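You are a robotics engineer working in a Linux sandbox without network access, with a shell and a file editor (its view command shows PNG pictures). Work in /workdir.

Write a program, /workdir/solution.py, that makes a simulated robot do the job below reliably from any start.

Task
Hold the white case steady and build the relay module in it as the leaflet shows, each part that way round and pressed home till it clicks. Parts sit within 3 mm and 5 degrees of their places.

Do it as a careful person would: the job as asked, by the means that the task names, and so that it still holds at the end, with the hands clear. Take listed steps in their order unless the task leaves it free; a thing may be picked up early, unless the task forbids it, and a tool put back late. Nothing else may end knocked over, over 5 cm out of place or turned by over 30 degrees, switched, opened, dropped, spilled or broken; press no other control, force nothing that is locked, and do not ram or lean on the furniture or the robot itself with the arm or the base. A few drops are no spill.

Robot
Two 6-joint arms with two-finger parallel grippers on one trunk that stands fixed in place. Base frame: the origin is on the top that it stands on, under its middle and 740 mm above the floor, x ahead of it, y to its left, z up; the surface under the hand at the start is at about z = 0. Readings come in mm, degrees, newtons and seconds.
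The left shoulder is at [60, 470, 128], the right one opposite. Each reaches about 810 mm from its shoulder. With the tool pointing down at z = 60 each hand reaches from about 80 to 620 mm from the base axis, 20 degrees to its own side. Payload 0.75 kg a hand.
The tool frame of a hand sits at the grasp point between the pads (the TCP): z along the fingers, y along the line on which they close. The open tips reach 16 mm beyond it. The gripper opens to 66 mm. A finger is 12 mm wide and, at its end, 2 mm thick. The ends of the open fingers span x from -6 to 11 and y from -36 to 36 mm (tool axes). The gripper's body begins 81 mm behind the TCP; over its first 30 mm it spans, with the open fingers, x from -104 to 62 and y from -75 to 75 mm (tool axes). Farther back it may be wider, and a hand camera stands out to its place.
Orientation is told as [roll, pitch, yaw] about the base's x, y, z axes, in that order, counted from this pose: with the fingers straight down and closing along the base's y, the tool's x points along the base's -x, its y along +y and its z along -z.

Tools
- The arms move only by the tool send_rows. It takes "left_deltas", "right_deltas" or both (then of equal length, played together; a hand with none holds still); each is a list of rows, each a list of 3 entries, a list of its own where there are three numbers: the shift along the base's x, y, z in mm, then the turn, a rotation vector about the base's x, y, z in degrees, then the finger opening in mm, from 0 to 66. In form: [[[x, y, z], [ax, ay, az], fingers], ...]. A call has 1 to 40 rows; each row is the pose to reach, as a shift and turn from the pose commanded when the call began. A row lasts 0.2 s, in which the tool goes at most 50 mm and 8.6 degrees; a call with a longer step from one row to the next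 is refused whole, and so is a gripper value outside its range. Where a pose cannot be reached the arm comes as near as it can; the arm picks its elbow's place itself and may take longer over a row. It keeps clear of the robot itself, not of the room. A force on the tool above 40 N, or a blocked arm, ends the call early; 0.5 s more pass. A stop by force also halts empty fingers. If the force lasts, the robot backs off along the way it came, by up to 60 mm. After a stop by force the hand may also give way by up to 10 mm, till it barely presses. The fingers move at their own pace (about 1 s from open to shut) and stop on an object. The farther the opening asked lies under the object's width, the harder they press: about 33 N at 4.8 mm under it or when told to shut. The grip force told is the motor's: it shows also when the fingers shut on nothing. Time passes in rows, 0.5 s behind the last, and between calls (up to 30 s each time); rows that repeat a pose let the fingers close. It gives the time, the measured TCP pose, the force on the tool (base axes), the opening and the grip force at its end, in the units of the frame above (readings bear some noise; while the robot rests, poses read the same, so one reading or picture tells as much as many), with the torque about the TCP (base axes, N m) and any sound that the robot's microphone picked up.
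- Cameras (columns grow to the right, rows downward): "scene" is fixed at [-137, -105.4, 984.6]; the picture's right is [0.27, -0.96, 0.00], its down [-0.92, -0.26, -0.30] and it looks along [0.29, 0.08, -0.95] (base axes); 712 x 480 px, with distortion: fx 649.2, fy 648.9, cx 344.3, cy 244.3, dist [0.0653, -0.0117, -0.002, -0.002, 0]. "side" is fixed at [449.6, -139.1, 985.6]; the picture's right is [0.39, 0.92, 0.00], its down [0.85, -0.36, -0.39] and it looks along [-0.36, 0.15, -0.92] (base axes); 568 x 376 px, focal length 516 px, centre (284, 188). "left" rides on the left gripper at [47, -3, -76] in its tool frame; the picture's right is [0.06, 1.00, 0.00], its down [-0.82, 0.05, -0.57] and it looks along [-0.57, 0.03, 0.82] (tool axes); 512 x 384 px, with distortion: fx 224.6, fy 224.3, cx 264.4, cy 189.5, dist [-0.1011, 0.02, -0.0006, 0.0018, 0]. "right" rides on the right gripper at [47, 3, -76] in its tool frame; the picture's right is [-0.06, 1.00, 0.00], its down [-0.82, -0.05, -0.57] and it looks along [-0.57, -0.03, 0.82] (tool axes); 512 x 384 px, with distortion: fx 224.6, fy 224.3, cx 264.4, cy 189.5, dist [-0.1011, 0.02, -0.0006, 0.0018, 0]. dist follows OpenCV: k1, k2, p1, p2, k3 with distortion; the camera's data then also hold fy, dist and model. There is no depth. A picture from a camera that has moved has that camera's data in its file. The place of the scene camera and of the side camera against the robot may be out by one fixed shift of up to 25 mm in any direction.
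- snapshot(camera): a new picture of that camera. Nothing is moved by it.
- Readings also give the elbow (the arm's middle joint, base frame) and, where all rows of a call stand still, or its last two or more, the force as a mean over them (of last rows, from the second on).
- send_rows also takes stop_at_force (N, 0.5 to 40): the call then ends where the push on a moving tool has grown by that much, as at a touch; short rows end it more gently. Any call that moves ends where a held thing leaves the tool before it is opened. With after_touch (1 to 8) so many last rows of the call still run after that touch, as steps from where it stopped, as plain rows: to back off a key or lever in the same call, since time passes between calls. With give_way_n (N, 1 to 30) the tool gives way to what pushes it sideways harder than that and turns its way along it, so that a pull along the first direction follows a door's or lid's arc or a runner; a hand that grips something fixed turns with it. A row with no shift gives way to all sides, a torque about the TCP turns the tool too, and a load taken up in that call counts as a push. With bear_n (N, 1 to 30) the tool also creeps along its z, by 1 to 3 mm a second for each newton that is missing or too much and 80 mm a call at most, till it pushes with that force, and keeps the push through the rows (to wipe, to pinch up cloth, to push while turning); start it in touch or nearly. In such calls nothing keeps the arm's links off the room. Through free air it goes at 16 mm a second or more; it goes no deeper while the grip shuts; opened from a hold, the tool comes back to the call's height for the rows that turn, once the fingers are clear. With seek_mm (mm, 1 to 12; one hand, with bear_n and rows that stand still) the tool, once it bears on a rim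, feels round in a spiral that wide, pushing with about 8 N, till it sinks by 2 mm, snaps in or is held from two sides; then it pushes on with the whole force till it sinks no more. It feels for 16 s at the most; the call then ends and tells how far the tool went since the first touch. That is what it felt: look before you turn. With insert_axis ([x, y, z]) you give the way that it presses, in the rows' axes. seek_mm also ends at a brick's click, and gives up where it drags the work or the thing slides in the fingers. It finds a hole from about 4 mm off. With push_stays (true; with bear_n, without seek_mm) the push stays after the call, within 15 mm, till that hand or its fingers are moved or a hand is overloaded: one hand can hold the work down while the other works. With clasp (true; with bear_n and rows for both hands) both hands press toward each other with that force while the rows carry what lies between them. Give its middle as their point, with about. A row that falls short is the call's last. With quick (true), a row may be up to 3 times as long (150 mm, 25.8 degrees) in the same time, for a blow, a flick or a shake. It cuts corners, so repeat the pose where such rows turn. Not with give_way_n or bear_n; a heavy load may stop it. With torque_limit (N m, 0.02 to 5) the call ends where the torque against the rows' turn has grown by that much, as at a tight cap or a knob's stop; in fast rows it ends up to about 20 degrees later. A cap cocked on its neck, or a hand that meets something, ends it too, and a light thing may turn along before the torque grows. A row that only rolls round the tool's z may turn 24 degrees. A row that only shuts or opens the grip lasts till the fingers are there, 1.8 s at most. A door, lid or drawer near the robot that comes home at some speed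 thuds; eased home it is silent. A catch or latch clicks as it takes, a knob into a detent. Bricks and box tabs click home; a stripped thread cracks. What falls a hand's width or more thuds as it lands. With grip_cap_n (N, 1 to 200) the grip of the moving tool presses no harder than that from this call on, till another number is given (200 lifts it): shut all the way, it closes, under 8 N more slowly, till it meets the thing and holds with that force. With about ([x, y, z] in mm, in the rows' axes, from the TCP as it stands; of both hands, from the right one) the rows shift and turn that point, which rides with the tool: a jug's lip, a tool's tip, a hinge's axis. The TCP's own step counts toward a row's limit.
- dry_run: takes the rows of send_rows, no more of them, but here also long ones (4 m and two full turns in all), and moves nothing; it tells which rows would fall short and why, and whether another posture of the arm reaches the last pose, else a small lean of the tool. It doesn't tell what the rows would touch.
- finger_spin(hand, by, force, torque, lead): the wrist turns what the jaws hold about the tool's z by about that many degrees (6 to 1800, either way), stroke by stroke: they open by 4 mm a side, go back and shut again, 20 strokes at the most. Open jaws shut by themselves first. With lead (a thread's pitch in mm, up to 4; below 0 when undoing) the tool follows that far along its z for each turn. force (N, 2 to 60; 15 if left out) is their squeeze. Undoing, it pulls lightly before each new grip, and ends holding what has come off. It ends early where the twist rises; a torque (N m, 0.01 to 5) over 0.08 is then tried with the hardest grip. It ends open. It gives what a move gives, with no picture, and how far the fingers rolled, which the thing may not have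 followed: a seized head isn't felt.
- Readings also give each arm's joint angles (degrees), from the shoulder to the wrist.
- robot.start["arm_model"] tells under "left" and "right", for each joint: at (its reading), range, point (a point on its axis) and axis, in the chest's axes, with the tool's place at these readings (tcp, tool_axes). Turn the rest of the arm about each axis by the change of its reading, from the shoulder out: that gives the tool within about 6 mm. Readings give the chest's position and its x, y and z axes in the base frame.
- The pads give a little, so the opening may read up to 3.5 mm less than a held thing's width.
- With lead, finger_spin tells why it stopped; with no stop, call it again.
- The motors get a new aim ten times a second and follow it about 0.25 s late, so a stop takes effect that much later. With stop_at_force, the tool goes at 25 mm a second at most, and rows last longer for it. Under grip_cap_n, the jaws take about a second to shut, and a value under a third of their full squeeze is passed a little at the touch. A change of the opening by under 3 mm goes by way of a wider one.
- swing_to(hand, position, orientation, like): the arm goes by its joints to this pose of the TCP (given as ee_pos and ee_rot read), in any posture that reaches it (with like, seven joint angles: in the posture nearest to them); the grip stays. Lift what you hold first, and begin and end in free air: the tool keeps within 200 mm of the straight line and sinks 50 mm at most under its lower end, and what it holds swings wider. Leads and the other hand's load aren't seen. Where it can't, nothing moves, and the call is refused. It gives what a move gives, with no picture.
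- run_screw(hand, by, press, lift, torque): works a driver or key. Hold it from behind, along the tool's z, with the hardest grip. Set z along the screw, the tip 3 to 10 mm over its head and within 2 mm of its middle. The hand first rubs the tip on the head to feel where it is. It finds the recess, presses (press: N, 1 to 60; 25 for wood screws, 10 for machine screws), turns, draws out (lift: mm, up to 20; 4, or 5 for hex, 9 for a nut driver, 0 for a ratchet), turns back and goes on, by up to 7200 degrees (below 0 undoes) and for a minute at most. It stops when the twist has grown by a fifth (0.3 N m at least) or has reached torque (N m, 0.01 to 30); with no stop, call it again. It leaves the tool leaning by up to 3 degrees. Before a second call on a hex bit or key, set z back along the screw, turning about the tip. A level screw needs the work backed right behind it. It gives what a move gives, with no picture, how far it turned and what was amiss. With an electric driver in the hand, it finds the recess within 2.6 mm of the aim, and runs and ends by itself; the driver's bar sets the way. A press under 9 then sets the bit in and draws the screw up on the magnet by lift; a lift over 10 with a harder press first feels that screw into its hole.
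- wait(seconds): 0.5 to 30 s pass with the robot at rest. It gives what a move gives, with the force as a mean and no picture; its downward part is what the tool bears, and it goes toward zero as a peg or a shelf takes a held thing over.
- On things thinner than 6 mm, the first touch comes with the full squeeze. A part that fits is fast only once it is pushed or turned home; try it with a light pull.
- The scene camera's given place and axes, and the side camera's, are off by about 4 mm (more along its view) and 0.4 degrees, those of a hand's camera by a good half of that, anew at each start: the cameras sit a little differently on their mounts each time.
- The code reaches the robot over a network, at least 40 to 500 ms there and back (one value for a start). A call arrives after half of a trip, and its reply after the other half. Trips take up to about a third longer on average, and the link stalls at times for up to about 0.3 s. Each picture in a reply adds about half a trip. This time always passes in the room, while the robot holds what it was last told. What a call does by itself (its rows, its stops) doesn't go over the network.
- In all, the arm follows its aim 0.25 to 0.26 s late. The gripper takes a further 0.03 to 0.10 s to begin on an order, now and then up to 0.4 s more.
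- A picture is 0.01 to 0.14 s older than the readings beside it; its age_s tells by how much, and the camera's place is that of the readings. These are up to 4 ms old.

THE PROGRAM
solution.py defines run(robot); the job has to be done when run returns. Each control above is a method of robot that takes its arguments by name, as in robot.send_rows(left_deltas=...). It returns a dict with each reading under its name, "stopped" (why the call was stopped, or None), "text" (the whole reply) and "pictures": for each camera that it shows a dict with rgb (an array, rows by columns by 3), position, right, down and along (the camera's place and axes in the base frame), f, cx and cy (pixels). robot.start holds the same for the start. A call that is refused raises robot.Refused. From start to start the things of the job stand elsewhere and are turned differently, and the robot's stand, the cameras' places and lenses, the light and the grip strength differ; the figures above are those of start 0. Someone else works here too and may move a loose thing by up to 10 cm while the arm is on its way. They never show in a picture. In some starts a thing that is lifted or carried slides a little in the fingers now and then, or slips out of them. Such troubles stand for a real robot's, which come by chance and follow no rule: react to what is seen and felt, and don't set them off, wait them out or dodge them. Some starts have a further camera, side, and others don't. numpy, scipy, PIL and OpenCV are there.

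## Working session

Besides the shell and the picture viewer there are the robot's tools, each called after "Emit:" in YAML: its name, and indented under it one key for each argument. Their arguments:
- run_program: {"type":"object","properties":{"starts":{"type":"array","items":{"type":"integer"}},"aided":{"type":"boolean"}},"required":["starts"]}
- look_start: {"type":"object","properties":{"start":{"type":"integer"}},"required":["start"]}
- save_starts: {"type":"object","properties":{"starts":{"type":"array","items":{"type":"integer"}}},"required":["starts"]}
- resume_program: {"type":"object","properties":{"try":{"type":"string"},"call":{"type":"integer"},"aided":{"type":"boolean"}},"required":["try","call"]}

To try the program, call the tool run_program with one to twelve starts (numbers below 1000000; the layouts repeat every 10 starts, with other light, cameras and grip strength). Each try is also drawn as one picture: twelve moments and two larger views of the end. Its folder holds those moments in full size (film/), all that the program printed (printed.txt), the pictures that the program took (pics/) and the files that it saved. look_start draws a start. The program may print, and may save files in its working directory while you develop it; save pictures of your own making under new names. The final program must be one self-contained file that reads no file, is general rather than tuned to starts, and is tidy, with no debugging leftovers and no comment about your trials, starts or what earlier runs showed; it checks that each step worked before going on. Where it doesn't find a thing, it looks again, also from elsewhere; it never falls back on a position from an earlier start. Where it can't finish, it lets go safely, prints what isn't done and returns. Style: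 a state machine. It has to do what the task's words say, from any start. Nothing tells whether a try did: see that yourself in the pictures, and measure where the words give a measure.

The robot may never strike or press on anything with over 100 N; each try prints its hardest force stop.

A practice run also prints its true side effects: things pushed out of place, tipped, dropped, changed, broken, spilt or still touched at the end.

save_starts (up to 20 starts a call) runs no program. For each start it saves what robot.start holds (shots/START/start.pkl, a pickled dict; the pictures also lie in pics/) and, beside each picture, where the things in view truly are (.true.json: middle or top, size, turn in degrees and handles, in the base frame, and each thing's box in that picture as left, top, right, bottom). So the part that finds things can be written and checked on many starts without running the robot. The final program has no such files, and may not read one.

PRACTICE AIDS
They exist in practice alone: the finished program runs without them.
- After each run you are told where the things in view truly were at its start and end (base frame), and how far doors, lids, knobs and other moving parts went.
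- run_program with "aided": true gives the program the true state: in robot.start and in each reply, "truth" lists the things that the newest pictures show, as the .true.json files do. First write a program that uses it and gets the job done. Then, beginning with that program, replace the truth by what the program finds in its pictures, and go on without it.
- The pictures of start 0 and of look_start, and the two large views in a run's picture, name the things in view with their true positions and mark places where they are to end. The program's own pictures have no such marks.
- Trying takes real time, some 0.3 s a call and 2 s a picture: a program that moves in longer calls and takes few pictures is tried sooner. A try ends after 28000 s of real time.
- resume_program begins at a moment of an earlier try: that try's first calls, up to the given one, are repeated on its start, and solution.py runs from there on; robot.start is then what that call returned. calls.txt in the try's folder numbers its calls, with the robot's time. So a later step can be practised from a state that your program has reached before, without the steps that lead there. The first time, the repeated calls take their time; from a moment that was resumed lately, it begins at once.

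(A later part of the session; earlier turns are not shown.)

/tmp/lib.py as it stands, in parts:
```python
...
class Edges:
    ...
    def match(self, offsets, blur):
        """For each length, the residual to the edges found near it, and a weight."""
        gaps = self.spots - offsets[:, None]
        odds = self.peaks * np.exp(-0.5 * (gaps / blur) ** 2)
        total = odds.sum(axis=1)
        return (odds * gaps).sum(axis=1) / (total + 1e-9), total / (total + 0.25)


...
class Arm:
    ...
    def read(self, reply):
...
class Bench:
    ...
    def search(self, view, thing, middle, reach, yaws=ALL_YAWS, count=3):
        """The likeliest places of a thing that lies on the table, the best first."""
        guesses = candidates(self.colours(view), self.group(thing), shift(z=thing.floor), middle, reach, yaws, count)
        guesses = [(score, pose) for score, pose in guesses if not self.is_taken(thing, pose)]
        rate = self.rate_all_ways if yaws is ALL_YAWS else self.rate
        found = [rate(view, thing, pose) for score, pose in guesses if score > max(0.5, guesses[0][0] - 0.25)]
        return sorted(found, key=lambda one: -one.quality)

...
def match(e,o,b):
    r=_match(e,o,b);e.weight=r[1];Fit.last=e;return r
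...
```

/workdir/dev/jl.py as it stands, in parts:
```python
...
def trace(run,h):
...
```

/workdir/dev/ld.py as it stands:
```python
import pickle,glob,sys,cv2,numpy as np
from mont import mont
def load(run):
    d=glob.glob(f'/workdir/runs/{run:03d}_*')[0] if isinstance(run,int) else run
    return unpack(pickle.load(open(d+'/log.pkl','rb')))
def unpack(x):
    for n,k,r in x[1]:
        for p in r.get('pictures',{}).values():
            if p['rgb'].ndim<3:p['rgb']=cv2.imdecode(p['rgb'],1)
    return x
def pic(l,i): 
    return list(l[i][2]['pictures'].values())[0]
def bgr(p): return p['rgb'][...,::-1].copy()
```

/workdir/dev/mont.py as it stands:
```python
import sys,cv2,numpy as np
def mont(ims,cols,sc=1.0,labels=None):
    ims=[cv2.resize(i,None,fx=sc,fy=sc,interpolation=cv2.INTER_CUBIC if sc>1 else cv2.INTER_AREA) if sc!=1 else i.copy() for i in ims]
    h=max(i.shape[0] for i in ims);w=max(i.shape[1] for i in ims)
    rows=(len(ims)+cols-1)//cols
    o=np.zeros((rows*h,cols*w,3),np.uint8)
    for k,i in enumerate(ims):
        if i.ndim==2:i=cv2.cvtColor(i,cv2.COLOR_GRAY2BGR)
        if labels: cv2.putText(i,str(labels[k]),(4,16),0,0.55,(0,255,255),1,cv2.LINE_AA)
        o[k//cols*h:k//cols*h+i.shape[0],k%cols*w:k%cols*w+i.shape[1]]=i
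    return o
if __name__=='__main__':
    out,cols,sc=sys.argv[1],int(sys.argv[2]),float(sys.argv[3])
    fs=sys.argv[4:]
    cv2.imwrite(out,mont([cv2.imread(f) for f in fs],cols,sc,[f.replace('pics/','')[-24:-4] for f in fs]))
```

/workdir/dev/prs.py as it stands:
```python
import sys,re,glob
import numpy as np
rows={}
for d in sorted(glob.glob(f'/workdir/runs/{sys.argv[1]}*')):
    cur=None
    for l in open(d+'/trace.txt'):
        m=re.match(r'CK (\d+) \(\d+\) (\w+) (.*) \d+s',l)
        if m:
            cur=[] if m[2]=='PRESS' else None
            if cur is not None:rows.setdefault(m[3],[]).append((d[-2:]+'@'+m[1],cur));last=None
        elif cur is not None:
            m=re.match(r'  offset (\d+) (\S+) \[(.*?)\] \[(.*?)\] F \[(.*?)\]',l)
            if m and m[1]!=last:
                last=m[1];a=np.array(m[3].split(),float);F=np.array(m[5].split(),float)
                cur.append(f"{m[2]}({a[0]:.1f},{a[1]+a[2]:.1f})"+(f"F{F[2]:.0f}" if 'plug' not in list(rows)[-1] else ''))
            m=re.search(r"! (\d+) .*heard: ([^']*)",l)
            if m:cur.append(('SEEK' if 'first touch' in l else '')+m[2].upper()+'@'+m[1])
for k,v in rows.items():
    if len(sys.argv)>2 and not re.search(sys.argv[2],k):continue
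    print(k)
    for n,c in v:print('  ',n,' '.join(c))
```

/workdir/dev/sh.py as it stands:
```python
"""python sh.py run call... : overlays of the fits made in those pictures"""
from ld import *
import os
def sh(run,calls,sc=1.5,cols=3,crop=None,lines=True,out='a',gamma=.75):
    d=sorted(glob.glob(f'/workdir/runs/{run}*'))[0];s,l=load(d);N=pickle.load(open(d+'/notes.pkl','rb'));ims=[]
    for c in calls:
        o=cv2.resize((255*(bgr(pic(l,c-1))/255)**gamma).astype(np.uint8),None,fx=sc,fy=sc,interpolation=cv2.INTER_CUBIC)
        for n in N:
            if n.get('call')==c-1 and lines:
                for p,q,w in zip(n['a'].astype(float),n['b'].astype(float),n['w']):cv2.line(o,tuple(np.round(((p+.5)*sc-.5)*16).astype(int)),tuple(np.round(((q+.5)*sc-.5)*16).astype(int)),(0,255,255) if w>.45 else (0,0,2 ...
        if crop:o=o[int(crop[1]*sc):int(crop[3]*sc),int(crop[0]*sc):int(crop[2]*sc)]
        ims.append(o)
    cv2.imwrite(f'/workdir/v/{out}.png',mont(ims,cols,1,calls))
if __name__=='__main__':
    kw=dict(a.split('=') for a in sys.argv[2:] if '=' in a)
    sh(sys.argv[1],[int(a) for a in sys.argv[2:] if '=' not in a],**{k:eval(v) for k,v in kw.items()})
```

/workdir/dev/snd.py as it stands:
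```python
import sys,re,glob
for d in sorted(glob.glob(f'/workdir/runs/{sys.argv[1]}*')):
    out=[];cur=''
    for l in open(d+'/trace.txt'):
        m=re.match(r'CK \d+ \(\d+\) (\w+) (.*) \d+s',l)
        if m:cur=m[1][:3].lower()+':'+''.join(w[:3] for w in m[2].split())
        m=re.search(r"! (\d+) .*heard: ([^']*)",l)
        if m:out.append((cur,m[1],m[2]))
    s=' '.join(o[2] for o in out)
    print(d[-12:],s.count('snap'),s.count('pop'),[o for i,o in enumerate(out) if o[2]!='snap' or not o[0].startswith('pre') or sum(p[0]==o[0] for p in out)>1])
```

```bash
cd /workdir/dev; cat > q.py <<'E'
from ld import *
s,l=load('/workdir/runs/046_start78')
for c in list(range(396,413))+list(range(728,750)):
    n,k,r=l[c-1]
    t=[x for x in r['text'].split('\n') if not x.startswith(('left_','right_','t:','chest','left j','right j','stops so','hardest'))]
    print(c,n,{a:b for a,b in k.items() if 'deltas' not in a},r.get('t'),r.get('heard'),t, r.get('left_contact_force'),r.get('right_contact_force'))
E
timeout 120 python q.py; grep -n "CK\|offset" ../runs/046_start78/trace.txt | awk -F: '$0~/CK (39|40|41|72|73|74)[0-9] /{print} $0~/offset (39|40|41|72|73|74)[0-9] /{print}' | cut -c1-170
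```

```text
396 snapshot {'camera': 'right'} None None ['taken'] None None
397 send_rows {} 698.0 None [] [8.5, -0.5, -1.6] [-10.8, 0.8, 1.0]
398 snapshot {'camera': 'right'} None None ['taken'] None None
399 send_rows {} 700.2 None [] [13.6, -0.4, 0.3] [-12.3, 3.0, 1.6]
400 snapshot {'camera': 'right'} None None ['taken'] None None
401 send_rows {} 702.5 None [] [17.0, 0.2, -1.1] [-15.7, -1.8, 2.6]
402 snapshot {'camera': 'right'} None None ['taken'] None None
403 send_rows {} 704.7 None [] [18.2, 0.9, 0.7] [-19.6, 2.7, 4.1]
404 snapshot {'camera': 'right'} None None ['taken'] None None
405 send_rows {} 707.0 None [] [20.3, 0.5, 1.6] [-22.0, -7.5, 0.5]
406 snapshot {'camera': 'right'} None None ['taken'] None None
407 send_rows {} 710.0 None [] [-0.8, -0.6, -2.0] [0.6, 12.8, 2.0]
408 snapshot {'camera': 'right'} None None ['taken'] None None
409 wait {'seconds': 1} 712.6 None [] [-0.7, -0.7, -0.9] [0.4, 10.6, 1.2]
410 send_rows {} 715.5 None [] [-6.5, -1.4, 0.0] [7.0, 4.5, -5.4]
411 send_rows {} 716.9 None [] [-5.7, -0.9, 0.6] [6.3, 2.8, -4.1]
412 send_rows {} 718.3 pop ['heard: pop'] [-1.9, 0.8, 0.0] [-0.6, -4.1, -1.9]
728 send_rows {} 1264.3 None [] [14.2, -9.3, -0.4] [-4.0, -3.8, 2.1]
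729 snapshot {'camera': 'left'} None None ['taken'] None None
730 send_rows {} 1266.6 None [] [19.0, -12.5, 0.7] [-8.5, -1.8, 0.8]
731 snapshot {'camera': 'left'} None None ['taken'] None None
732 send_rows {} 1268.8 None [] [17.2, -6.6, -0.9] [-13.4, -4.8, 1.9]
733 snapshot {'camera': 'left'} None None ['taken'] None None
734 send_rows {} 1271.4 None [] [22.7, -5.7, -1.9] [-15.4, -6.3, 2.0]
735 snapshot {'camera': 'left'} None None ['taken'] None None
736 send_rows {} 1273.6 None [] [27.0, -8.0, -0.3] [-17.1, -5.3, 0.7]
737 snapshot {'camera': 'left'} None None ['taken'] None None
738 send_rows {} 1275.9 None [] [28.7, -7.6, 0.9] [-22.6, -7.6, 0.2]
739 snapshot {'camera': 'left'} None None ['taken'] None None
740 send_rows {} 1279.2 None [] [-7.0, 13.6, -7.8] [1.2, 2.6, 1.5]
741 snapshot {'camera': 'left'} None None ['taken'] None None
742 wait {'seconds': 1} 1281.8 None [] [-5.5, 11.3, -5.7] [1.3, 1.9, 1.2]
743 send_rows {} 1283.1 None [] [-1.3, 2.0, -4.2] [1.2, 2.8, 0.6]
744 send_rows {} 1286.0 None [] [-13.8, 12.1, -4.3] [4.6, 3.8, -1.9]
745 send_rows {} 1287.7 None [] [-0.3, -13.5, -5.8] [4.4, 4.6, -1.8]
746 send_rows {} 1289.2 None [] [-3.8, -15.4, -7.0] [6.1, 6.7, -1.9]
747 send_rows {} 1290.7 None [] [-3.6, -25.3, -4.1] [7.8, 10.7, -2.9]
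748 send_rows {} 1292.8 pop ['heard: pop'] [-7.2, -4.9, -12.9] [6.4, 6.0, -0.9]
749 send_rows {} 1298.3 pop ['heard: pop'] [5.1, -5.2, 4.5] [1.1, 2.8, 0.9]
478:  offset 390 10.7 [ 0.7  0.  -1.9] [ 0.2 -0.  -0. ] F [ 0.8  9.4 -0.1] case [169.5  -7.2  -1. ] -92.5 [-0.7  2.   1.7]
481:  offset 392 11.5 [-0.4  0.   0.3] [-0.   0.1 -0. ] F [ 1.4  6.2 -2.7] case [169.9  -7.5  -1.6] -92.5 [-1.2  2.   2.2]
482:CK 392 (392) PRESS front left plug 1094s
483:  offset 392 11.5 [-0.4  0.   0.3] [-0.   0.1 -0. ] F [ 1.4  6.2 -2.7] case [169.9  -7.5  -1.6] -92.5 [-1.2  2.   2.2]
486:  offset 394 7.4 [-1.5  0.   0.2] [-0.1  0.5 -0. ] F [-2.1  1.7  2. ] case [169.4  -7.3  -1.3] -92.4 [0.5 0.7 3.2]
487:  offset 394 7.4 [-1.5  0.   0.2] [-0.1  0.5 -0. ] F [-2.1  1.7  2. ] case [169.4  -7.3  -1.3] -92.4 [0.5 0.7 3.2]
490:  offset 396 6.4 [-0.4  0.  -0.5] [-0.  0. -0.] F [-7.2 -3.4 -2.4] case [170.7  -7.7  -1.4] -92.2 [ 7.8  1.6 -1.1]
493:  offset 398 6.2 [-0.2  0.  -0.5] [-0.1 -0.2  0.2] F [-10.8   0.8   1. ] case [170.9  -7.7  -1.6] -92.2 [ 8.5 -0.5 -1.6]
496:  offset 400 0.1 [-0.1  0.  -0.4] [ 0.2 -0.1 -0.4] F [-12.3   3.    1.6] case [167.6  -7.7  -1.7] -91.6 [13.6 -0.4  0.3]
499:  offset 402 -0.3 [-0.2  0.  -0.7] [ 0.6  0.  -0. ] F [-15.7  -1.8   2.6] case [170.5  -8.3  -1.3] -91.7 [17.   0.2 -1.1]
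502:  offset 404 -0.4 [-0.3  0.  -0.7] [0.6 0.1 0.1] F [-19.6   2.7   4.1] case [170.7  -8.5  -1.3] -91.4 [18.2  0.9  0.7]
508:CK 408 (408) RECOVER front left plug 1147s
509:  offset 409 -0.4 [ 0.1  0.  -0.3] [0.7 0.3 0.1] F [ 0.9 11.1  1.1] case [171.7  -8.   -1.3] -90.8 [-1.2 -1.1 -1. ]
510:  offset 409 -0.4 [ 0.1  0.  -0.3] [0.7 0.3 0.1] F [ 0.9 11.1  1.1] case [171.7  -8.   -1.3] -90.8 [-1.2 -1.1 -1. ]
512:CK 414 (414) CHOOSE front left plug 1165s
514:CK 414 (414) HOLD front left plug 1165s
785:  offset 722 11.8 [1.1 0.  2.3] [ 0.2 -0.4  0. ] F [ 1.  -3.5  1. ] case [196.2  -5.   -0.9] -81.5 [1.2 0.2 2.5]
788:  offset 725 10.3 [-0.3  0.  -0.5] [ 0.  -0.1  0.1] F [-6.  10.  -0.5] case [196.3  -5.   -0.9] -81.5 [1.4 0.8 1.5]
789:CK 725 (725) PRESS back right plug 2048s
790:  offset 725 10.3 [-0.3  0.  -0.5] [ 0.  -0.1  0.1] F [-6.  10.  -0.5] case [196.3  -5.   -0.9] -81.5 [1.4 0.8 1.5]
794:  offset 727 7.8 [1.2 0.  0.5] [ 0.2 -0.2  0.2] F [ 11.4 -16.   -1.1] case [196.1  -4.8  -0.9] -81.4 [1.2 0.1 2.2]
795:  offset 727 7.8 [1.2 0.  0.5] [ 0.2 -0.2  0.2] F [ 11.4 -16.   -1.1] case [196.1  -4.8  -0.9] -81.4 [1.2 0.1 2.2]
798:  offset 729 7.4 [1.1 0.  0.5] [ 0.3 -0.2  0. ] F [14.2 -9.3 -0.4] case [196.   -5.   -0.7] -81.3 [-4.  -3.8  2.1]
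801:  offset 731 6.9 [0.5 0.  0.5] [ 0.2 -0.   0.2] F [ 19.  -12.5   0.7] case [195.8  -5.1  -0.6] -81.2 [-8.5 -1.8  0.8]
804:  offset 733 2.1 [0.6 0.  0.3] [-0.  -0.  -0.6] F [17.2 -6.6 -0.9] case [196.4  -5.1  -0.6] -80.9 [-13.4  -4.8   1.9]
807:  offset 735 0.6 [0.3 0.  0.4] [-0.   0.2 -0.3] F [22.7 -5.7 -1.9] case [196.   -5.4  -0.3] -80.3 [-15.4  -6.3   2. ]
810:  offset 737 0.6 [0.3 0.  0.2] [ 0.   0.2 -0.7] F [27.  -8.  -0.3] case [194.6  -5.6  -0.5] -79.4 [-17.1  -5.3   0.7]
816:CK 741 (741) RECOVER back right plug 2096s
817:  offset 743 0.8 [0.5 0.  0.8] [ 0.2  0.2 -0.3] F [-1.3  2.  -4.2] case [194.5  -4.5   0.2] -79.3 [1.2 2.8 0.6]
818:  offset 743 0.8 [0.5 0.  0.8] [ 0.2  0.2 -0.3] F [-1.3  2.  -4.2] case [194.5  -4.5   0.2] -79.3 [1.2 2.8 0.6]
820:CK 748 (748) CHOOSE back right plug 2123s
822:CK 748 (748) HOLD back right plug 2123s
```

```bash
cd /workdir/dev; python snd.py 046; python snd.py 043; python snd.py 040; python prs.py 046 "orange relay 2"; grep -v "^   " ../runs/046_start73/trace.txt | awk '/orange relay 2/{p=1} p' | cut -c1-200 | head -120
```

```text
/046_start70 14 0 []
/046_start71 14 0 []
/046_start72 14 0 []
/046_start73 4 0 []
/046_start74 14 0 []
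/046_start75 14 0 []
/046_start76 14 0 [('ali:blurel2', '147', 'snap')]
/046_start77 14 0 []
/046_start78 12 3 [('rec:frolefplu', '412', 'pop'), ('rec:bacrigplu', '748', 'pop'), ('hol:bacrigplu', '749', 'pop')]
/046_start79 15 1 [('pre:hoo', '317', 'snap'), ('pre:dis', '367', 'snap, pop'), ('pre:hoo', '397', 'snap')]
/043_start60 14 0 []
/043_start61 10 0 []
/043_start62 13 0 []
/043_start63 14 0 []
/043_start64 14 0 []
/043_start65 14 0 []
/043_start66 9 0 []
/043_start67 14 0 []
/043_start68 14 0 []
/043_start69 0 0 []
/040_start50 14 0 []
/040_start51 14 0 []
/040_start52 14 0 []
/040_start53 15 2 [('pre:dis', '341', 'pop'), ('pre:dis', '343', 'snap'), ('pre:dis', '358', 'pop'), ('pre:dis', '359', 'snap'), ('rel:frorigplu', '610', 'snap')]
/040_start54 14 0 []
/040_start55 14 0 []
/040_start56 14 0 []
/040_start57 14 0 []
/040_start58 17 3 [('pre:dis', '356', 'snap, pop, pop'), ('rel:dis', '357', 'snap'), ('pre:dis', '370', 'pop'), ('pre:dis', '371', 'snap'), ('rel:frorigplu', '545', 'snap')]
/040_start59 14 0 []
orange relay 2
   70@212 8.5(-0.5,0.1)F0 5.2(-0.7,1.4)F14 SEEKSNAP@215
   71@375 8.1(-0.1,-0.1) 3.4(-0.4,-0.1) SNAP@378
   72@171 7.9(0.4,0.1) 1.6(-0.1,0.0) SNAP@174
   73@187 8.9(-0.3,-0.1) 4.3(-0.6,-0.2)
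   73@206 9.8(0.3,-0.5) 2.1(0.6,-0.3) 2.1(0.6,-0.3)
   73@267 9.7(-0.8,-0.1) 3.2(2.1,0.2) 3.1(2.0,0.2)
   74@186 8.2(0.4,0.1) 3.3(0.1,0.5) 2.7(0.1,0.7) SNAP@190
   75@176 8.7(-0.2,-0.1) 2.8(0.5,0.0) SNAP@179
   76@191 8.1(0.3,-0.4) 2.3(0.4,0.8) SNAP@194
   77@215 8.2(0.3,-0.4) 4.3(-0.4,0.0) SEEKSNAP@218
   78@170 8.5(-0.1,0.1) 3.6(-1.0,-0.1) SEEKSNAP@173
   79@191 7.6(-0.1,0.3) 3.2(-0.7,1.5) 1.1(-0.7,1.0) SEEKSNAP@196
  plan 14 take 16 orange relay 2 y180p-0 hold 15 y180p34 x (-89.3, 0)
CK 171 (171) HOLD orange relay 2 384s
CK 171 (171) PICK orange relay 2 384s
CK 181 (181) ALIGN orange relay 2 405s
  offset 185 13.8 [0.6 0.1 0. ] [-0.1 -0.1  0.2] F [0.5 0.7 2.8] case [196.6  16.1   1. ] -119.4 [ 0.4 -0.5 -0.7]
  offset 187 8.9 [-0.3 -0.1  0. ] [-0.1 -0.2  0.2] F [ 0.5 -1.9  1.9] case [196.7  16.1   0.8] -119.4 [ 0.   0.  -0.9]
CK 187 (187) PRESS orange relay 2 419s
  offset 187 8.9 [-0.3 -0.1  0. ] [-0.1 -0.2  0.2] F [ 0.5 -1.9  1.9] case [196.7  16.1   0.8] -119.4 [ 0.   0.  -0.9]
  offset 189 4.3 [-0.6 -0.2  0. ] [-0.   0.6 -0.2] F [ 0.6  2.6 18.1] case [196.7  16.1   0.8] -119.4 [ 0.4 -0.3 -1. ]
  ! 190 ['the right tool went since the first touch: [0.2, -3.1, 0.3]']
PRESS: the orange relay 2 did not click home
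CK 190 (190) RECOVER orange relay 2 446s
  offset 192 5.4 [1.  0.9 0. ] [-1.7  3.7  1.8] F [ 1.9 14.1  3.4] case [196.7  16.1   0.8] -119.4 [-1.1 -0.5 -1.8]
  offset 192 5.4 [1.  0.9 0. ] [-1.7  3.7  1.8] F [ 1.9 14.1  3.4] case [196.7  16.1   0.8] -119.4 [-1.1 -0.5 -1.8]
CK 197 (197) CHOOSE orange relay 2 459s
  plan 12 take 16 orange relay 2 y-180p1 hold 15 y180p34 x (-89.3, 0)
CK 197 (197) HOLD orange relay 2 459s
CK 197 (197) PICK orange relay 2 459s
CK 197 (197) ALIGN orange relay 2 459s
ALIGN: the orange relay 2 has slid in the fingers
CK 199 (199) RECOVER orange relay 2 462s
  offset 201 45.4 [3.4 1.6 0. ] [ 0.3 -8.1 -0. ] F [2.2 4.5 0.7] case [196.7  16.1   0.8] -119.4 [-1.1 -0.8 -0.5]
CK 202 (202) CHOOSE orange relay 2 468s
  plan 14 take 15 orange relay 2 y-180p-7 hold 15 y180p34 x (-89.3, 0)
CK 202 (202) HOLD orange relay 2 468s
CK 202 (202) PICK orange relay 2 468s
CK 202 (202) ALIGN orange relay 2 468s
  offset 206 9.8 [ 0.3 -0.5  0. ] [ 0.1 -0.4  0.1] F [1.  1.7 3.6] case [195.8  14.3   0.5] -119.1 [-0.8 -2.  -0.3]
CK 206 (206) PRESS orange relay 2 476s
  offset 206 9.8 [ 0.3 -0.5  0. ] [ 0.1 -0.4  0.1] F [1.  1.7 3.6] case [195.8  14.3   0.5] -119.1 [-0.8 -2.  -0.3]
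  offset 208 2.1 [ 0.6 -0.3  0. ] [ 0.1  0.  -0. ] F [-0.5 -5.9 18.4] case [195.8  14.3   0.5] -119.1 [-0.3 -0.3 -0.3]
  offset 209 2.1 [ 0.6 -0.3  0. ] [ 0.   0.1 -0.1] F [-1.9 -8.2 17.8] case [195.8  14.3   0.5] -119.1 [-0.6 -0.8 -0.8]
  ! 211 ['the right tool went since the first touch: [-3.7, -2.3, 0.1]']
PRESS: the orange relay 2 did not click home
CK 211 (211) RECOVER orange relay 2 507s
  offset 213 15.3 [  5.4 -17.8   0. ] [ 1.3 -2.1 -5.6] F [-2.  -6.7 -2.9] case [195.8  14.3   0.5] -119.1 [-0.4  0.   0.1]
  offset 213 15.3 [  5.4 -17.8   0. ] [ 1.3 -2.1 -5.6] F [-2.  -6.7 -2.9] case [195.8  14.3   0.5] -119.1 [-0.4  0.   0.1]
CK 222 (222) CHOOSE orange relay 2 533s
  plan 6 take 6 orange relay 2 y-180p-7 hold 15 y180p28 x (-89.3, 0)
CK 222 (222) HOLD orange relay 2 533s
CK 231 (231) PICK orange relay 2 545s
CK 231 (231) ALIGN orange relay 2 545s
ALIGN: the orange relay 2 has slid in the fingers
CK 233 (233) RECOVER orange relay 2 553s
  offset 235 35.9 [-0.4 11.3  0. ] [0.4 9.8 0. ] F [-0.6  1.7  0.1] case [195.6  14.1   0.6] -119.2 [ 1.2 -2.8 -0.2]
CK 241 (241) CHOOSE orange relay 2 579s
  plan 3 take 13 orange relay 2 y-180p4 hold 6 y180p34 x (-89.3, 0)
CK 241 (241) HOLD orange relay 2 579s
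CK 251 (251) PICK orange relay 2 596s
CK 251 (251) ALIGN orange relay 2 596s
  offset 255 9.2 [3.6 2.  0. ] [ 0.3 -0.7  0.1] F [-0.3 -2.2  2.2] case [194.9  14.9   1.9] -119.7 [-0.3 -0.8 -1.1]
  offset 259 8.8 [-1.2 -2.   0. ] [0.4 0.4 0.1] F [-0.7 -3.7 -2.2] case [195.6  14.3   1.8] -119.5 [ 0.3 -1.3 -4.6]
  offset 263 12.8 [-5.1 -1.1  0. ] [ 0.   0.9 -0. ] F [-0.8 -4.3 -2.6] case [195.6  13.9   2.3] -119.6 [ 0.7 -1.2 -4.4]
  offset 267 9.7 [-0.8 -0.1  0. ] [ 0.1 -0.  -0. ] F [-0.8 -2.1 -4.3] case [195.9  14.    2.6] -119.6 [ 0.8 -1.8 -4.7]
CK 267 (267) PRESS orange relay 2 636s
  offset 267 9.7 [-0.8 -0.1  0. ] [ 0.1 -0.  -0. ] F [-0.8 -2.1 -4.3] case [195.9  14.    2.6] -119.6 [ 0.8 -1.8 -4.7]
  offset 269 3.2 [2.1 0.2 0. ] [-0.   0.1  0. ] F [ 0.3  8.2 16.7] case [195.9  14.    2.6] -119.6 [ 0.5 -1.  -9.6]
  offset 270 3.1 [2.  0.2 0. ] [-0.1  0.2 -0. ] F [-0.4  1.4 15.2] case [195.9  14.    2.6] -119.6 [ 0.7 -0.2 -9.6]
  ! 272 ['the right tool went since the first touch: [0.5, 3.3, -2.4]']
PRESS: the orange relay 2 did not click home
CK 272 (272) RECOVER orange relay 2 676s
  offset 274 17.2 [-7.  -5.4  0. ] [-0.2 -1.8 -0.5] F [ -4.7 -14.4  -2.3] case [195.9  14.    2.6] -119.6 [ 0.6  0.1 -4.7]
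  offset 274 17.2 [-7.  -5.4  0. ] [-0.2 -1.8 -0.5] F [ -4.7 -14.4  -2.3] case [195.9  14.    2.6] -119.6 [ 0.6  0.1 -4.7]
CK 284 (284) CHOOSE orange relay 2 709s
  plan 1 take 5 orange relay 2 y-180p4 hold 2 y180p34 x (-89.3, 0)
CK 284 (284) SET_DOWN orange relay 2 709s
CK 292 (292) CHOOSE orange relay 2 716s
  ! 293 ['every row is in reach']
  ! 294 ['every row is in reach']
  ! 295 ['every row is in reach']
  plan 14 take 14 orange relay 2 y180p-18 hold 16 y0p-50 x (-89.3, 0)
CK 295 (295) HOLD orange relay 2 717s
CK 303 (303) PICK orange relay 2 725s
PICK: the orange relay 2 is not where it was
CK 305 (305) RECOVER orange relay 2 730s
CK 308 (308) CHOOSE orange relay 2 736s
  plan 14 take 14 orange relay 2 y180p-18 hold 16 y0p-50 x (-89.3, 0)
CK 308 (308) FIND orange relay 2 736s
FIND: the orange relay 2 is nowhere to be seen
CK 356 (356) RECOVER orange relay 2 869s
CK 361 (361) CHOOSE orange relay 2 872s
  plan 14 take 14 orange relay 2 y180p-18 hold 16 y0p-50 x (-89.3, 0)
CK 361 (361) FIND orange relay 2 872s
FIND: the orange relay 2 is nowhere to be seen
CK 406 (406) RECOVER orange relay 2 986s
CK 411 (411) CHOOSE orange relay 2 991s
  plan 14 take 14 orange relay 2 y180p-18 hold 16 y0p-50 x (-89.3, 0)
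CK 411 (411) FIND orange relay 2 991s
FIND: the orange relay 2 is nowhere to be seen
CK 454 (454) RECOVER orange relay 2 1100s
CK 459 (459) CHOOSE orange relay 2 1103s
  plan 14 take 14 orange relay 2 y180p-18 hold 16 y0p-50 x (-89.3, 0)
CK 459 (459) FIND orange relay 2 1103s
FIND: the orange relay 2 is nowhere to be seen
CK 504 (504) RECOVER orange relay 2 1208s
CK 509 (509) CHOOSE orange relay 2 1212s
  plan 14 take 14 orange relay 2 y180p-18 hold 16 y0p-50 x (-89.3, 0)
CK 509 (509) FIND orange relay 2 1212s
FIND: the orange relay 2 is nowhere to be seen
CK 554 (554) RECOVER orange relay 2 1329s
CK 559 (559) CHOOSE orange relay 2 1334s
  plan 14 take 14 orange relay 2 y180p-18 hold 16 y0p-50 x (-89.3, 0)
CK 559 (559) FINISH orange relay 2 1334s
 chart [ 0.6  0.2 -0.3  1.7 -3.6 -2.   0.4  1.1 -0.5 -3.4 -0.7  2.3] [ -5.9 -12.8  -0.5] [('tray', 253, -233, -68), ('case', 196, 16, -120), ('hood', 205, 283, -122), ('leaflet', 498, 87, -93), ('plug
Not done: orange relay 2, converter, fuse, radio, hood, display, front left plug, front right plug, back right plug, back left plug
real 1336s cpu 184s
```

```bash
cd /workdir/dev; timeout 200 python sh.py 046_start73 185 187 199 206 233 267 sc=1.25 cols=3 && echo ok; python - <<'E'
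from ld import *
s,l=load('/workdir/runs/046_start73')
for c in list(range(186,212)):
    n,k,r=l[c-1]
    print(c,n,{a:b for a,b in k.items() if 'deltas' not in a},r.get('t'),r.get('right_ee_pos'),r.get('right_ee_rot'),r.get('right_contact_force'),r.get('right_opening'),r.get('right_joint angles'))
E
```

```text
ok
186 send_rows {} 306.0 [196.0, 28.5, 63.3] [3.0, 2.2, 62.1] [0.5, -1.9, 1.9] 28.1 [73.4, 37.5, 0.0, 65.5, 3.4, 78.7, 10.6]
187 snapshot {'camera': 'right'} None None None None None None
188 send_rows {} 308.0 [195.4, 28.6, 60.4] [2.9, 1.5, 61.6] [1.0, 3.2, 13.1] 28.1 [73.6, 37.0, 0.0, 66.8, 3.2, 77.0, 11.2]
189 send_rows {} 309.5 [195.9, 28.4, 58.7] [2.8, 1.5, 61.6] [0.6, 2.6, 18.1] 28.1 [73.6, 37.1, 0.0, 67.0, 3.2, 76.8, 11.2]
190 send_rows {'bear_n': 16, 'seek_mm': 4, 'insert_axis': [0.004979482461381399, -0.0035088970124876593, -0.9999814460259604]} 326.4 [196.2, 25.4, 59.2] [3.9, -0.2, 62.6] [-1.7, 4.3, 15.1] 27.9 [73.1, 35.2, 0.0, 70.4, 4.0, 73.6, 9.4]
191 wait {'seconds': 1} 328.0 [196.2, 25.4, 59.2] [3.9, -0.2, 62.6] [-0.7, 3.8, 15.5] 27.9 [73.1, 35.2, 0.0, 70.4, 4.0, 73.6, 9.4]
192 send_rows {} 329.5 [196.3, 24.3, 59.7] [4.4, -1.9, 63.2] [1.9, 14.1, 3.4] 27.9 [73.1, 33.7, 0.0, 72.9, 4.2, 70.8, 8.4]
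193 send_rows {} 331.9 [199.7, 19.1, 74.8] [5.0, -3.9, 63.3] [0.6, 0.6, -4.8] 27.9 [72.4, 30.6, 0.0, 75.3, 4.6, 69.5, 7.4]
194 send_rows {} 333.4 [200.4, 18.6, 75.0] [4.8, -3.8, 63.4] [-1.3, -4.1, 0.1] 27.9 [72.4, 30.6, 0.0, 75.3, 4.4, 69.7, 7.4]
195 send_rows {} 334.5 [198.3, 22.1, 75.0] [4.8, -2.3, 63.1] [-2.5, -10.7, -1.8] 27.9 [72.6, 32.2, 0.0, 72.6, 4.6, 72.3, 8.1]
196 send_rows {} 335.5 [195.6, 23.0, 73.4] [4.7, -1.6, 63.3] [-4.1, -10.7, -1.6] 27.9 [72.9, 32.9, 0.0, 71.7, 4.6, 73.2, 8.2]
197 send_rows {} 337.6 [194.3, 22.1, 122.3] [4.7, -1.4, 63.6] [0.3, 0.1, -4.4] 27.9 [73.0, 30.7, 0.0, 66.0, 4.5, 81.3, 8.7]
198 send_rows {} 339.2 [195.4, 25.9, 104.8] [2.8, 2.1, 62.2] [0.9, 1.6, 1.9] 27.9 [73.5, 35.1, 0.0, 61.6, 3.2, 84.8, 11.0]
199 snapshot {'camera': 'right'} None None None None None None
200 wait {'seconds': 1} 341.1 [195.2, 25.8, 103.6] [2.8, 2.1, 62.2] [0.0, -1.3, 2.1] 27.9 [73.5, 35.2, 0.0, 61.7, 3.1, 84.8, 11.0]
201 send_rows {} 342.2 [195.6, 25.6, 103.5] [2.6, 2.2, 62.2] [2.2, 4.5, 0.7] 27.9 [73.5, 35.2, 0.0, 61.7, 3.0, 84.8, 11.0]
202 send_rows {} 343.8 [195.5, 24.8, 132.7] [2.6, 2.4, 62.4] [1.1, 0.9, -5.0] 27.9 [73.5, 34.7, 0.0, 57.0, 3.0, 90.2, 11.1]
203 send_rows {} 345.6 [193.8, 25.7, 97.5] [2.3, -4.5, 61.6] [2.4, 7.9, 2.7] 27.9 [74.4, 30.3, 0.0, 71.4, 1.3, 73.5, 12.3]
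204 snapshot {'camera': 'right'} None None None None None None
205 send_rows {} 348.1 [193.7, 22.6, 66.8] [2.2, -5.2, 61.9] [1.0, 1.7, 3.6] 27.9 [74.4, 30.8, 0.0, 76.6, 1.2, 67.0, 11.9]
206 snapshot {'camera': 'right'} None None None None None None
207 send_rows {} 350.6 [193.8, 22.0, 59.1] [2.1, -5.1, 61.7] [0.4, 0.6, 16.2] 27.9 [74.4, 31.3, 0.0, 77.3, 1.0, 66.0, 12.2]
208 send_rows {} 352.1 [193.8, 21.9, 59.0] [2.2, -5.7, 61.7] [-0.5, -5.9, 18.4] 27.9 [74.4, 30.9, 0.0, 78.0, 1.0, 65.1, 12.2]
209 send_rows {} 353.3 [193.8, 21.9, 59.0] [2.2, -5.7, 61.6] [-1.9, -8.2, 17.8] 27.9 [74.4, 30.8, 0.0, 78.1, 1.0, 65.0, 12.3]
210 send_rows {} 354.6 [193.9, 21.9, 59.0] [2.3, -5.7, 61.6] [1.0, 2.1, 27.8] 27.9 [74.4, 30.9, 0.0, 78.1, 1.1, 65.0, 12.3]
211 send_rows {'bear_n': 16, 'seek_mm': 4, 'insert_axis': [0.005565369104084931, -0.006752990618123996, -0.9999617111592054]} 371.4 [189.7, 19.7, 59.1] [1.1, -3.4, 58.8] [2.0, -13.7, 9.3] 27.9 [75.1, 31.8, 0.0, 76.2, 0.2, 68.4, 16.2]
```

View /workdir/v/a.png

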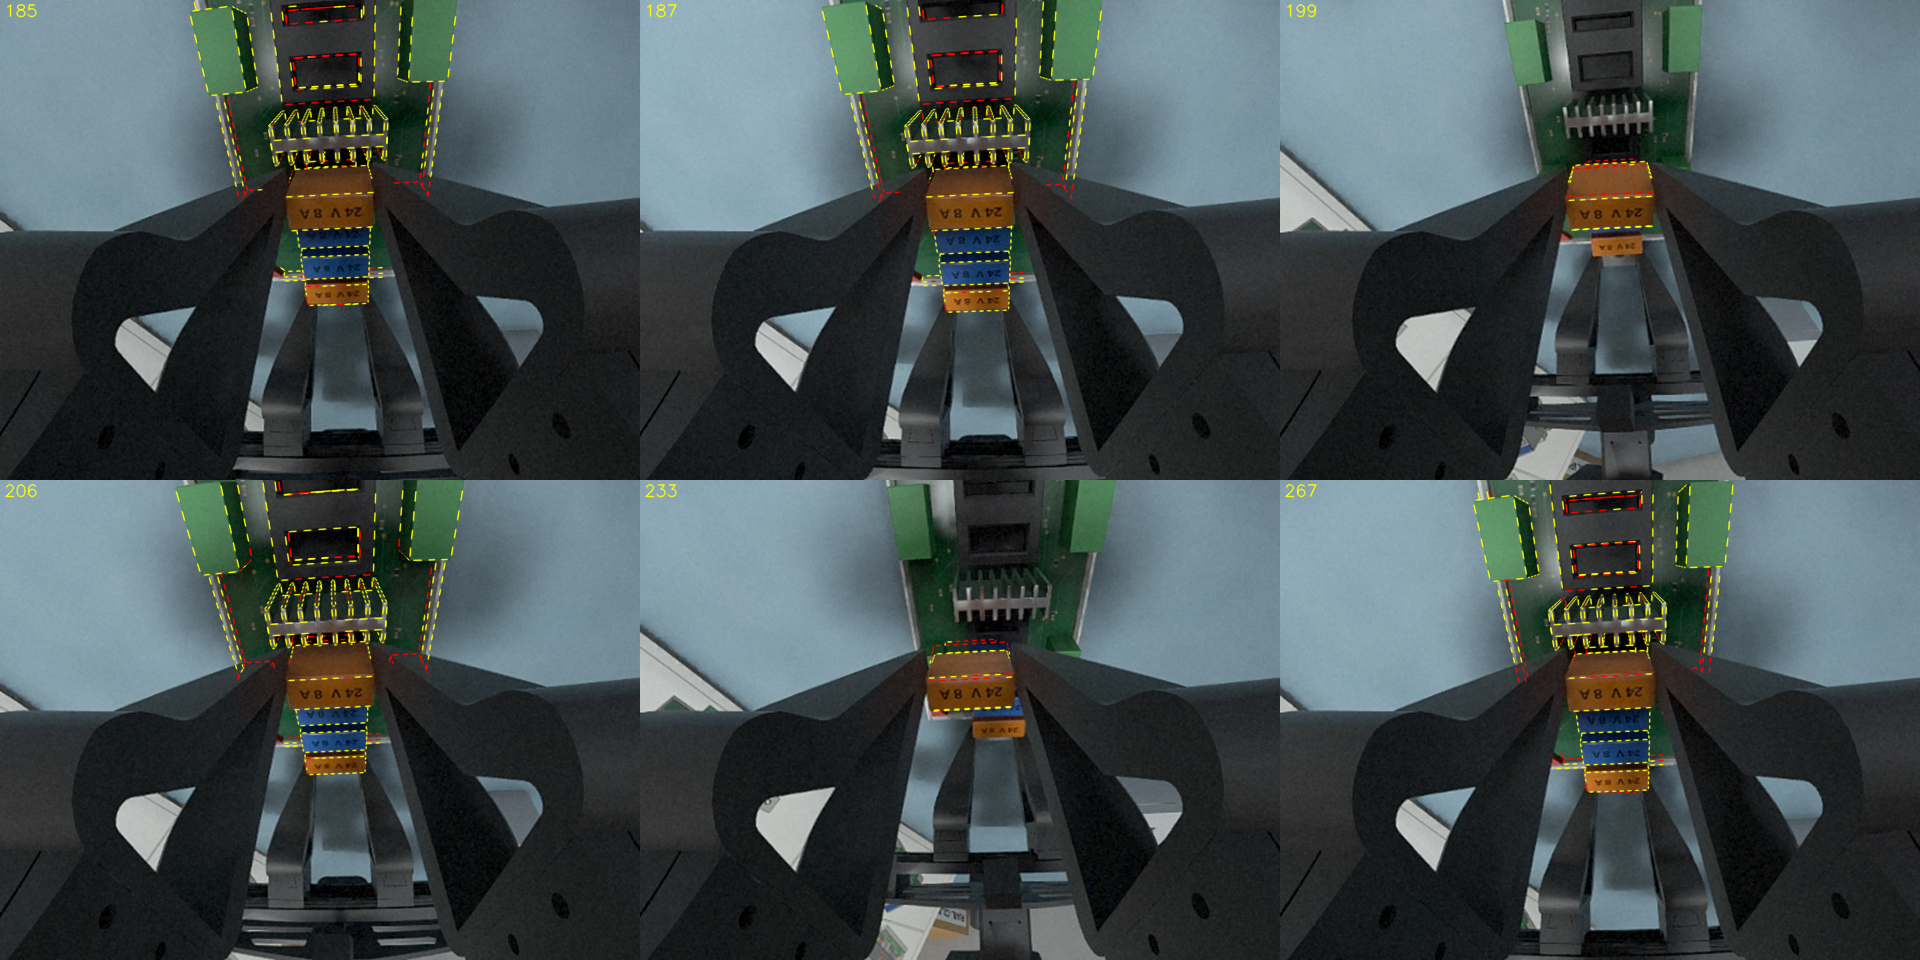

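```bash
cd /workdir/dev; cat > q.py <<'E'
import re,glob,numpy as np
pl=[];dn=[]
for d in sorted(glob.glob('/workdir/runs/04[036]*')):
    cur=None
    L=open(d+'/trace.txt').read().split('\n')
    for l in L:
        m=re.match(r'CK (\d+) \(\d+\) (\w+) (.*) \d+s',l)
        if m:
            if cur is not None:
                cur['next']=m[2];(pl if 'plug' in cur['name'] else dn).append(cur)
            cur=dict(run=d[-11:],ck=m[1],name=m[3],obs=[],snap=False,seek=False) if m[2]=='PRESS' else None
        elif cur is not None:
            m=re.match(r'  offset (\d+) (\S+) \[(.*?)\] \[(.*?)\] F \[(.*?)\]',l)
            if m:cur['obs'].append((int(m[1]),float(m[2]),cur['snap']))
            if 'first touch' in l:cur['seek']=True
            if re.search(r"! (\d+) .*heard: .*snap",l):cur['snap']=True
print(len(pl),len(dn))
print('plug gaps after snap',np.percentile([o[1] for c in pl for o in c['obs'] if o[2]],[0,5,25,50,75,95,100]))
print('plug gaps <4 before snap',[(c['run'][-2:],o[0],o[1]) for c in pl for o in dict.fromkeys(c['obs']) if not o[2] and o[1]<4])
print('plug fails',[(c['run'][-2:],c['ck'],c['name']) for c in pl if c['next']!='RELEASE'])
import collections
k=collections.Counter((c['name'].rstrip(' 12'),'fail' if c['next']!='RELEASE' else 'seek' if c['seek'] else 'direct') for c in dn)
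for n in dict.fromkeys(a for a,b in k):print(n,[k[n,x] for x in('direct','seek','fail')])
print([(c['run'][-2:],c['ck'],c['name']) for c in dn if c['next']!='RELEASE'])
from ld import *
import pickle
n=0
for d in sorted(glob.glob('/workdir/runs/046*')):
    s,l=pickle.load(open(d+'/log.pkl','rb'))
    n+=sum(1 for a,k,r in l if a=='snapshot' and r['text'].strip()!='taken')
print('snapshot with text',n)
s,l=pickle.load(open('/workdir/runs/046_start78/log.pkl','rb'))
for c in (395,397,399,401,403):print(c,l[c-1][2]['right_ee_pos'],l[c-1][2]['left_ee_pos'])
for c in (728,730,732,734,736):print(c,l[c-1][2]['left_ee_pos'],l[c-1][2]['right_ee_pos'])
E
timeout 300 python q.py; timeout 200 python sh.py 046_start73 181 187 199 204 206 233 253 267 sc=4 cols=4 "crop=(205,105,325,205)" && echo ok; grep "see .* orange relay 2" ../runs/046_start73/trace.txt | head -30
```

```text
119 294
plug gaps after snap [-2.   -1.06 -0.4   0.3   0.8   1.46  2.6 ]
plug gaps <4 before snap [('51', 567, 3.8), ('53', 445, 1.4), ('53', 446, 1.8), ('53', 448, 1.8), ('53', 450, 1.8), ('53', 452, 1.6), ('53', 454, 1.4), ('53', 456, 1.2), ('54', 612, 3.2), ('55', 592, 3.1), ('55', 706, 2.8), ('55', 753, 3.2), ('56', 608, 3.8), ('58', 478, 0.8), ('58', 479, 1.3), ('58', 481, 1.2), ('58', 483, 1.1), ('58', 485, 1.0), ('58', 487, 1.0), ('58', 489, 0.9), ('59', 550, 3.7), ('59', 686, 3.2), ('60', 484, 3.9), ('62', 752, 3.8), ('63', 643, 3.0), ('63', 850, 1.9), ('64', 629, 3.7), ('65', 870, 3.0), ('65', 956, 3.1), ('67', 805, 3.6), ('68', 739, 3.8), ('70', 539, 3.1), ('71', 926, 2.9), ('75', 570, 3.8), ('77', 541, 3.5), ('78', 400, 0.1), ('78', 402, -0.3), ('78', 404, -0.4), ('78', 626, 3.3), ('78', 733, 2.1), ('78', 735, 0.6), ('78', 737, 0.6), ('79', 554, 3.5), ('79', 690, 2.8)]
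plug fails [('51', '669', 'back right plug'), ('52', '428', 'front left plug'), ('52', '683', 'back right plug'), ('54', '505', 'front right plug'), ('55', '655', 'back right plug'), ('57', '702', 'back left plug'), ('62', '548', 'front right plug'), ('62', '657', 'back right plug'), ('62', '700', 'back right plug'), ('63', '734', 'back left plug'), ('63', '797', 'back left plug'), ('65', '528', 'front left plug'), ('65', '574', 'front left plug'), ('67', '752', 'back right plug'), ('68', '636', 'back right plug'), ('78', '392', 'front left plug'), ('78', '725', 'back right plug')]
board [27, 2, 0]
orange relay [30, 27, 4]
blue relay [38, 20, 2]
converter [22, 6, 0]
fuse [24, 4, 0]
radio [22, 6, 0]
hood [26, 4, 0]
display [24, 6, 0]
[('71', '132', 'orange relay 1'), ('71', '255', 'blue relay 1'), ('71', '287', 'blue relay 1'), ('73', '187', 'orange relay 2'), ('73', '206', 'orange relay 2'), ('73', '267', 'orange relay 2')]
snapshot with text 0
395 [113.4, 41.5, 37.2] [176.5, 83.4, 24.0]
397 [113.7, 41.2, 37.0] [176.4, 83.4, 24.0]
399 [116.2, 40.6, 37.0] [176.2, 83.4, 24.0]
401 [119.6, 40.2, 37.1] [175.8, 83.7, 24.0]
403 [119.8, 39.9, 37.1] [175.6, 83.9, 24.0]
728 [267.1, -34.1, 39.1] [220.0, -96.7, 18.1]
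730 [266.3, -33.5, 39.3] [220.2, -96.7, 18.1]
732 [262.4, -34.1, 39.1] [220.6, -96.9, 18.1]
734 [260.7, -33.9, 39.6] [221.6, -96.9, 18.5]
736 [259.8, -33.2, 39.2] [222.1, -97.3, 18.3]
ok
   see 175 orange relay 2 sup 0.86 n 36 [ 0.4 -0.8 -3.  -0.   0.  -0.2] tilt 3.2 z 10.3
   see 181 orange relay 2 sup 0.68 n 38 [-0.6 -0.1 -1.  -0.   1.1 -0. ] tilt 3.2 z 57.6
   see 183 orange relay 2 sup 0.76 n 38 [-0.  -0.  -0.1 -0.   0.1 -0. ] tilt 0.7 z 60.5
   see 185 orange relay 2 sup 0.78 n 38 [-0.  -0.  -0.1 -0.   0.1 -0. ] tilt 0.2 z 27.2
   see 187 orange relay 2 sup 0.79 n 38 [-0.  -0.  -0.  -0.   0.1 -0. ] tilt 0.3 z 22.1
   see 199 orange relay 2 sup 0.55 n 38 [ 0.2  0.  -0.1 -0.  -0.  -0. ] tilt 0.5 z 63.6
   see 199 orange relay 2 sup 0.79 n 40 [-0.6  0.1 -4.   0.  -7.9 -0. ] tilt 8.0 z 59.9
   see 204 orange relay 2 sup 0.79 n 40 [-0.1  0.   0.   0.   0.  -0. ] tilt 1.5 z 53.1
   see 206 orange relay 2 sup 0.83 n 35 [-0.  0.  0.  0. -0. -0.] tilt 0.8 z 22.7
   see 233 orange relay 2 sup 0.39 n 39 [-0.2  0.   0.1  0.  -0.  -0. ] tilt 1.0 z 49.4
   see 233 orange relay 2 sup 0.93 n 36 [-2.3 -0.   0.7 -0.  10.6  0. ] tilt 9.9 z 50.2
   see 253 orange relay 2 sup 0.82 n 36 [ 0.1  0.   0.  -0.  -0.1 -0. ] tilt 1.6 z 48.2
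   see 255 orange relay 2 sup 0.84 n 30 [-0.1 -0.   0.1  0.  -0.   0. ] tilt 1.2 z 23.6
   see 259 orange relay 2 sup 0.87 n 36 [-0.  0.  0. -0. -0. -0.] tilt 1.2 z 23.0
   see 263 orange relay 2 sup 0.86 n 36 [-0.  0.  0. -0.  0. -0.] tilt 1.4 z 27.6
   see 267 orange relay 2 sup 0.86 n 36 [-0. -0.  0. -0. -0. -0.] tilt 1.0 z 24.9
   see 286 orange relay 2 sup 0.34 n 35 [-0.3 -0.   0.1 -0.  -0.  -0. ] tilt 0.4 z 55.5
   see 286 orange relay 2 sup 0.63 n 22 [-0.5  0.   1.   0.   0.4  0.1] tilt 0.8 z 56.3
```

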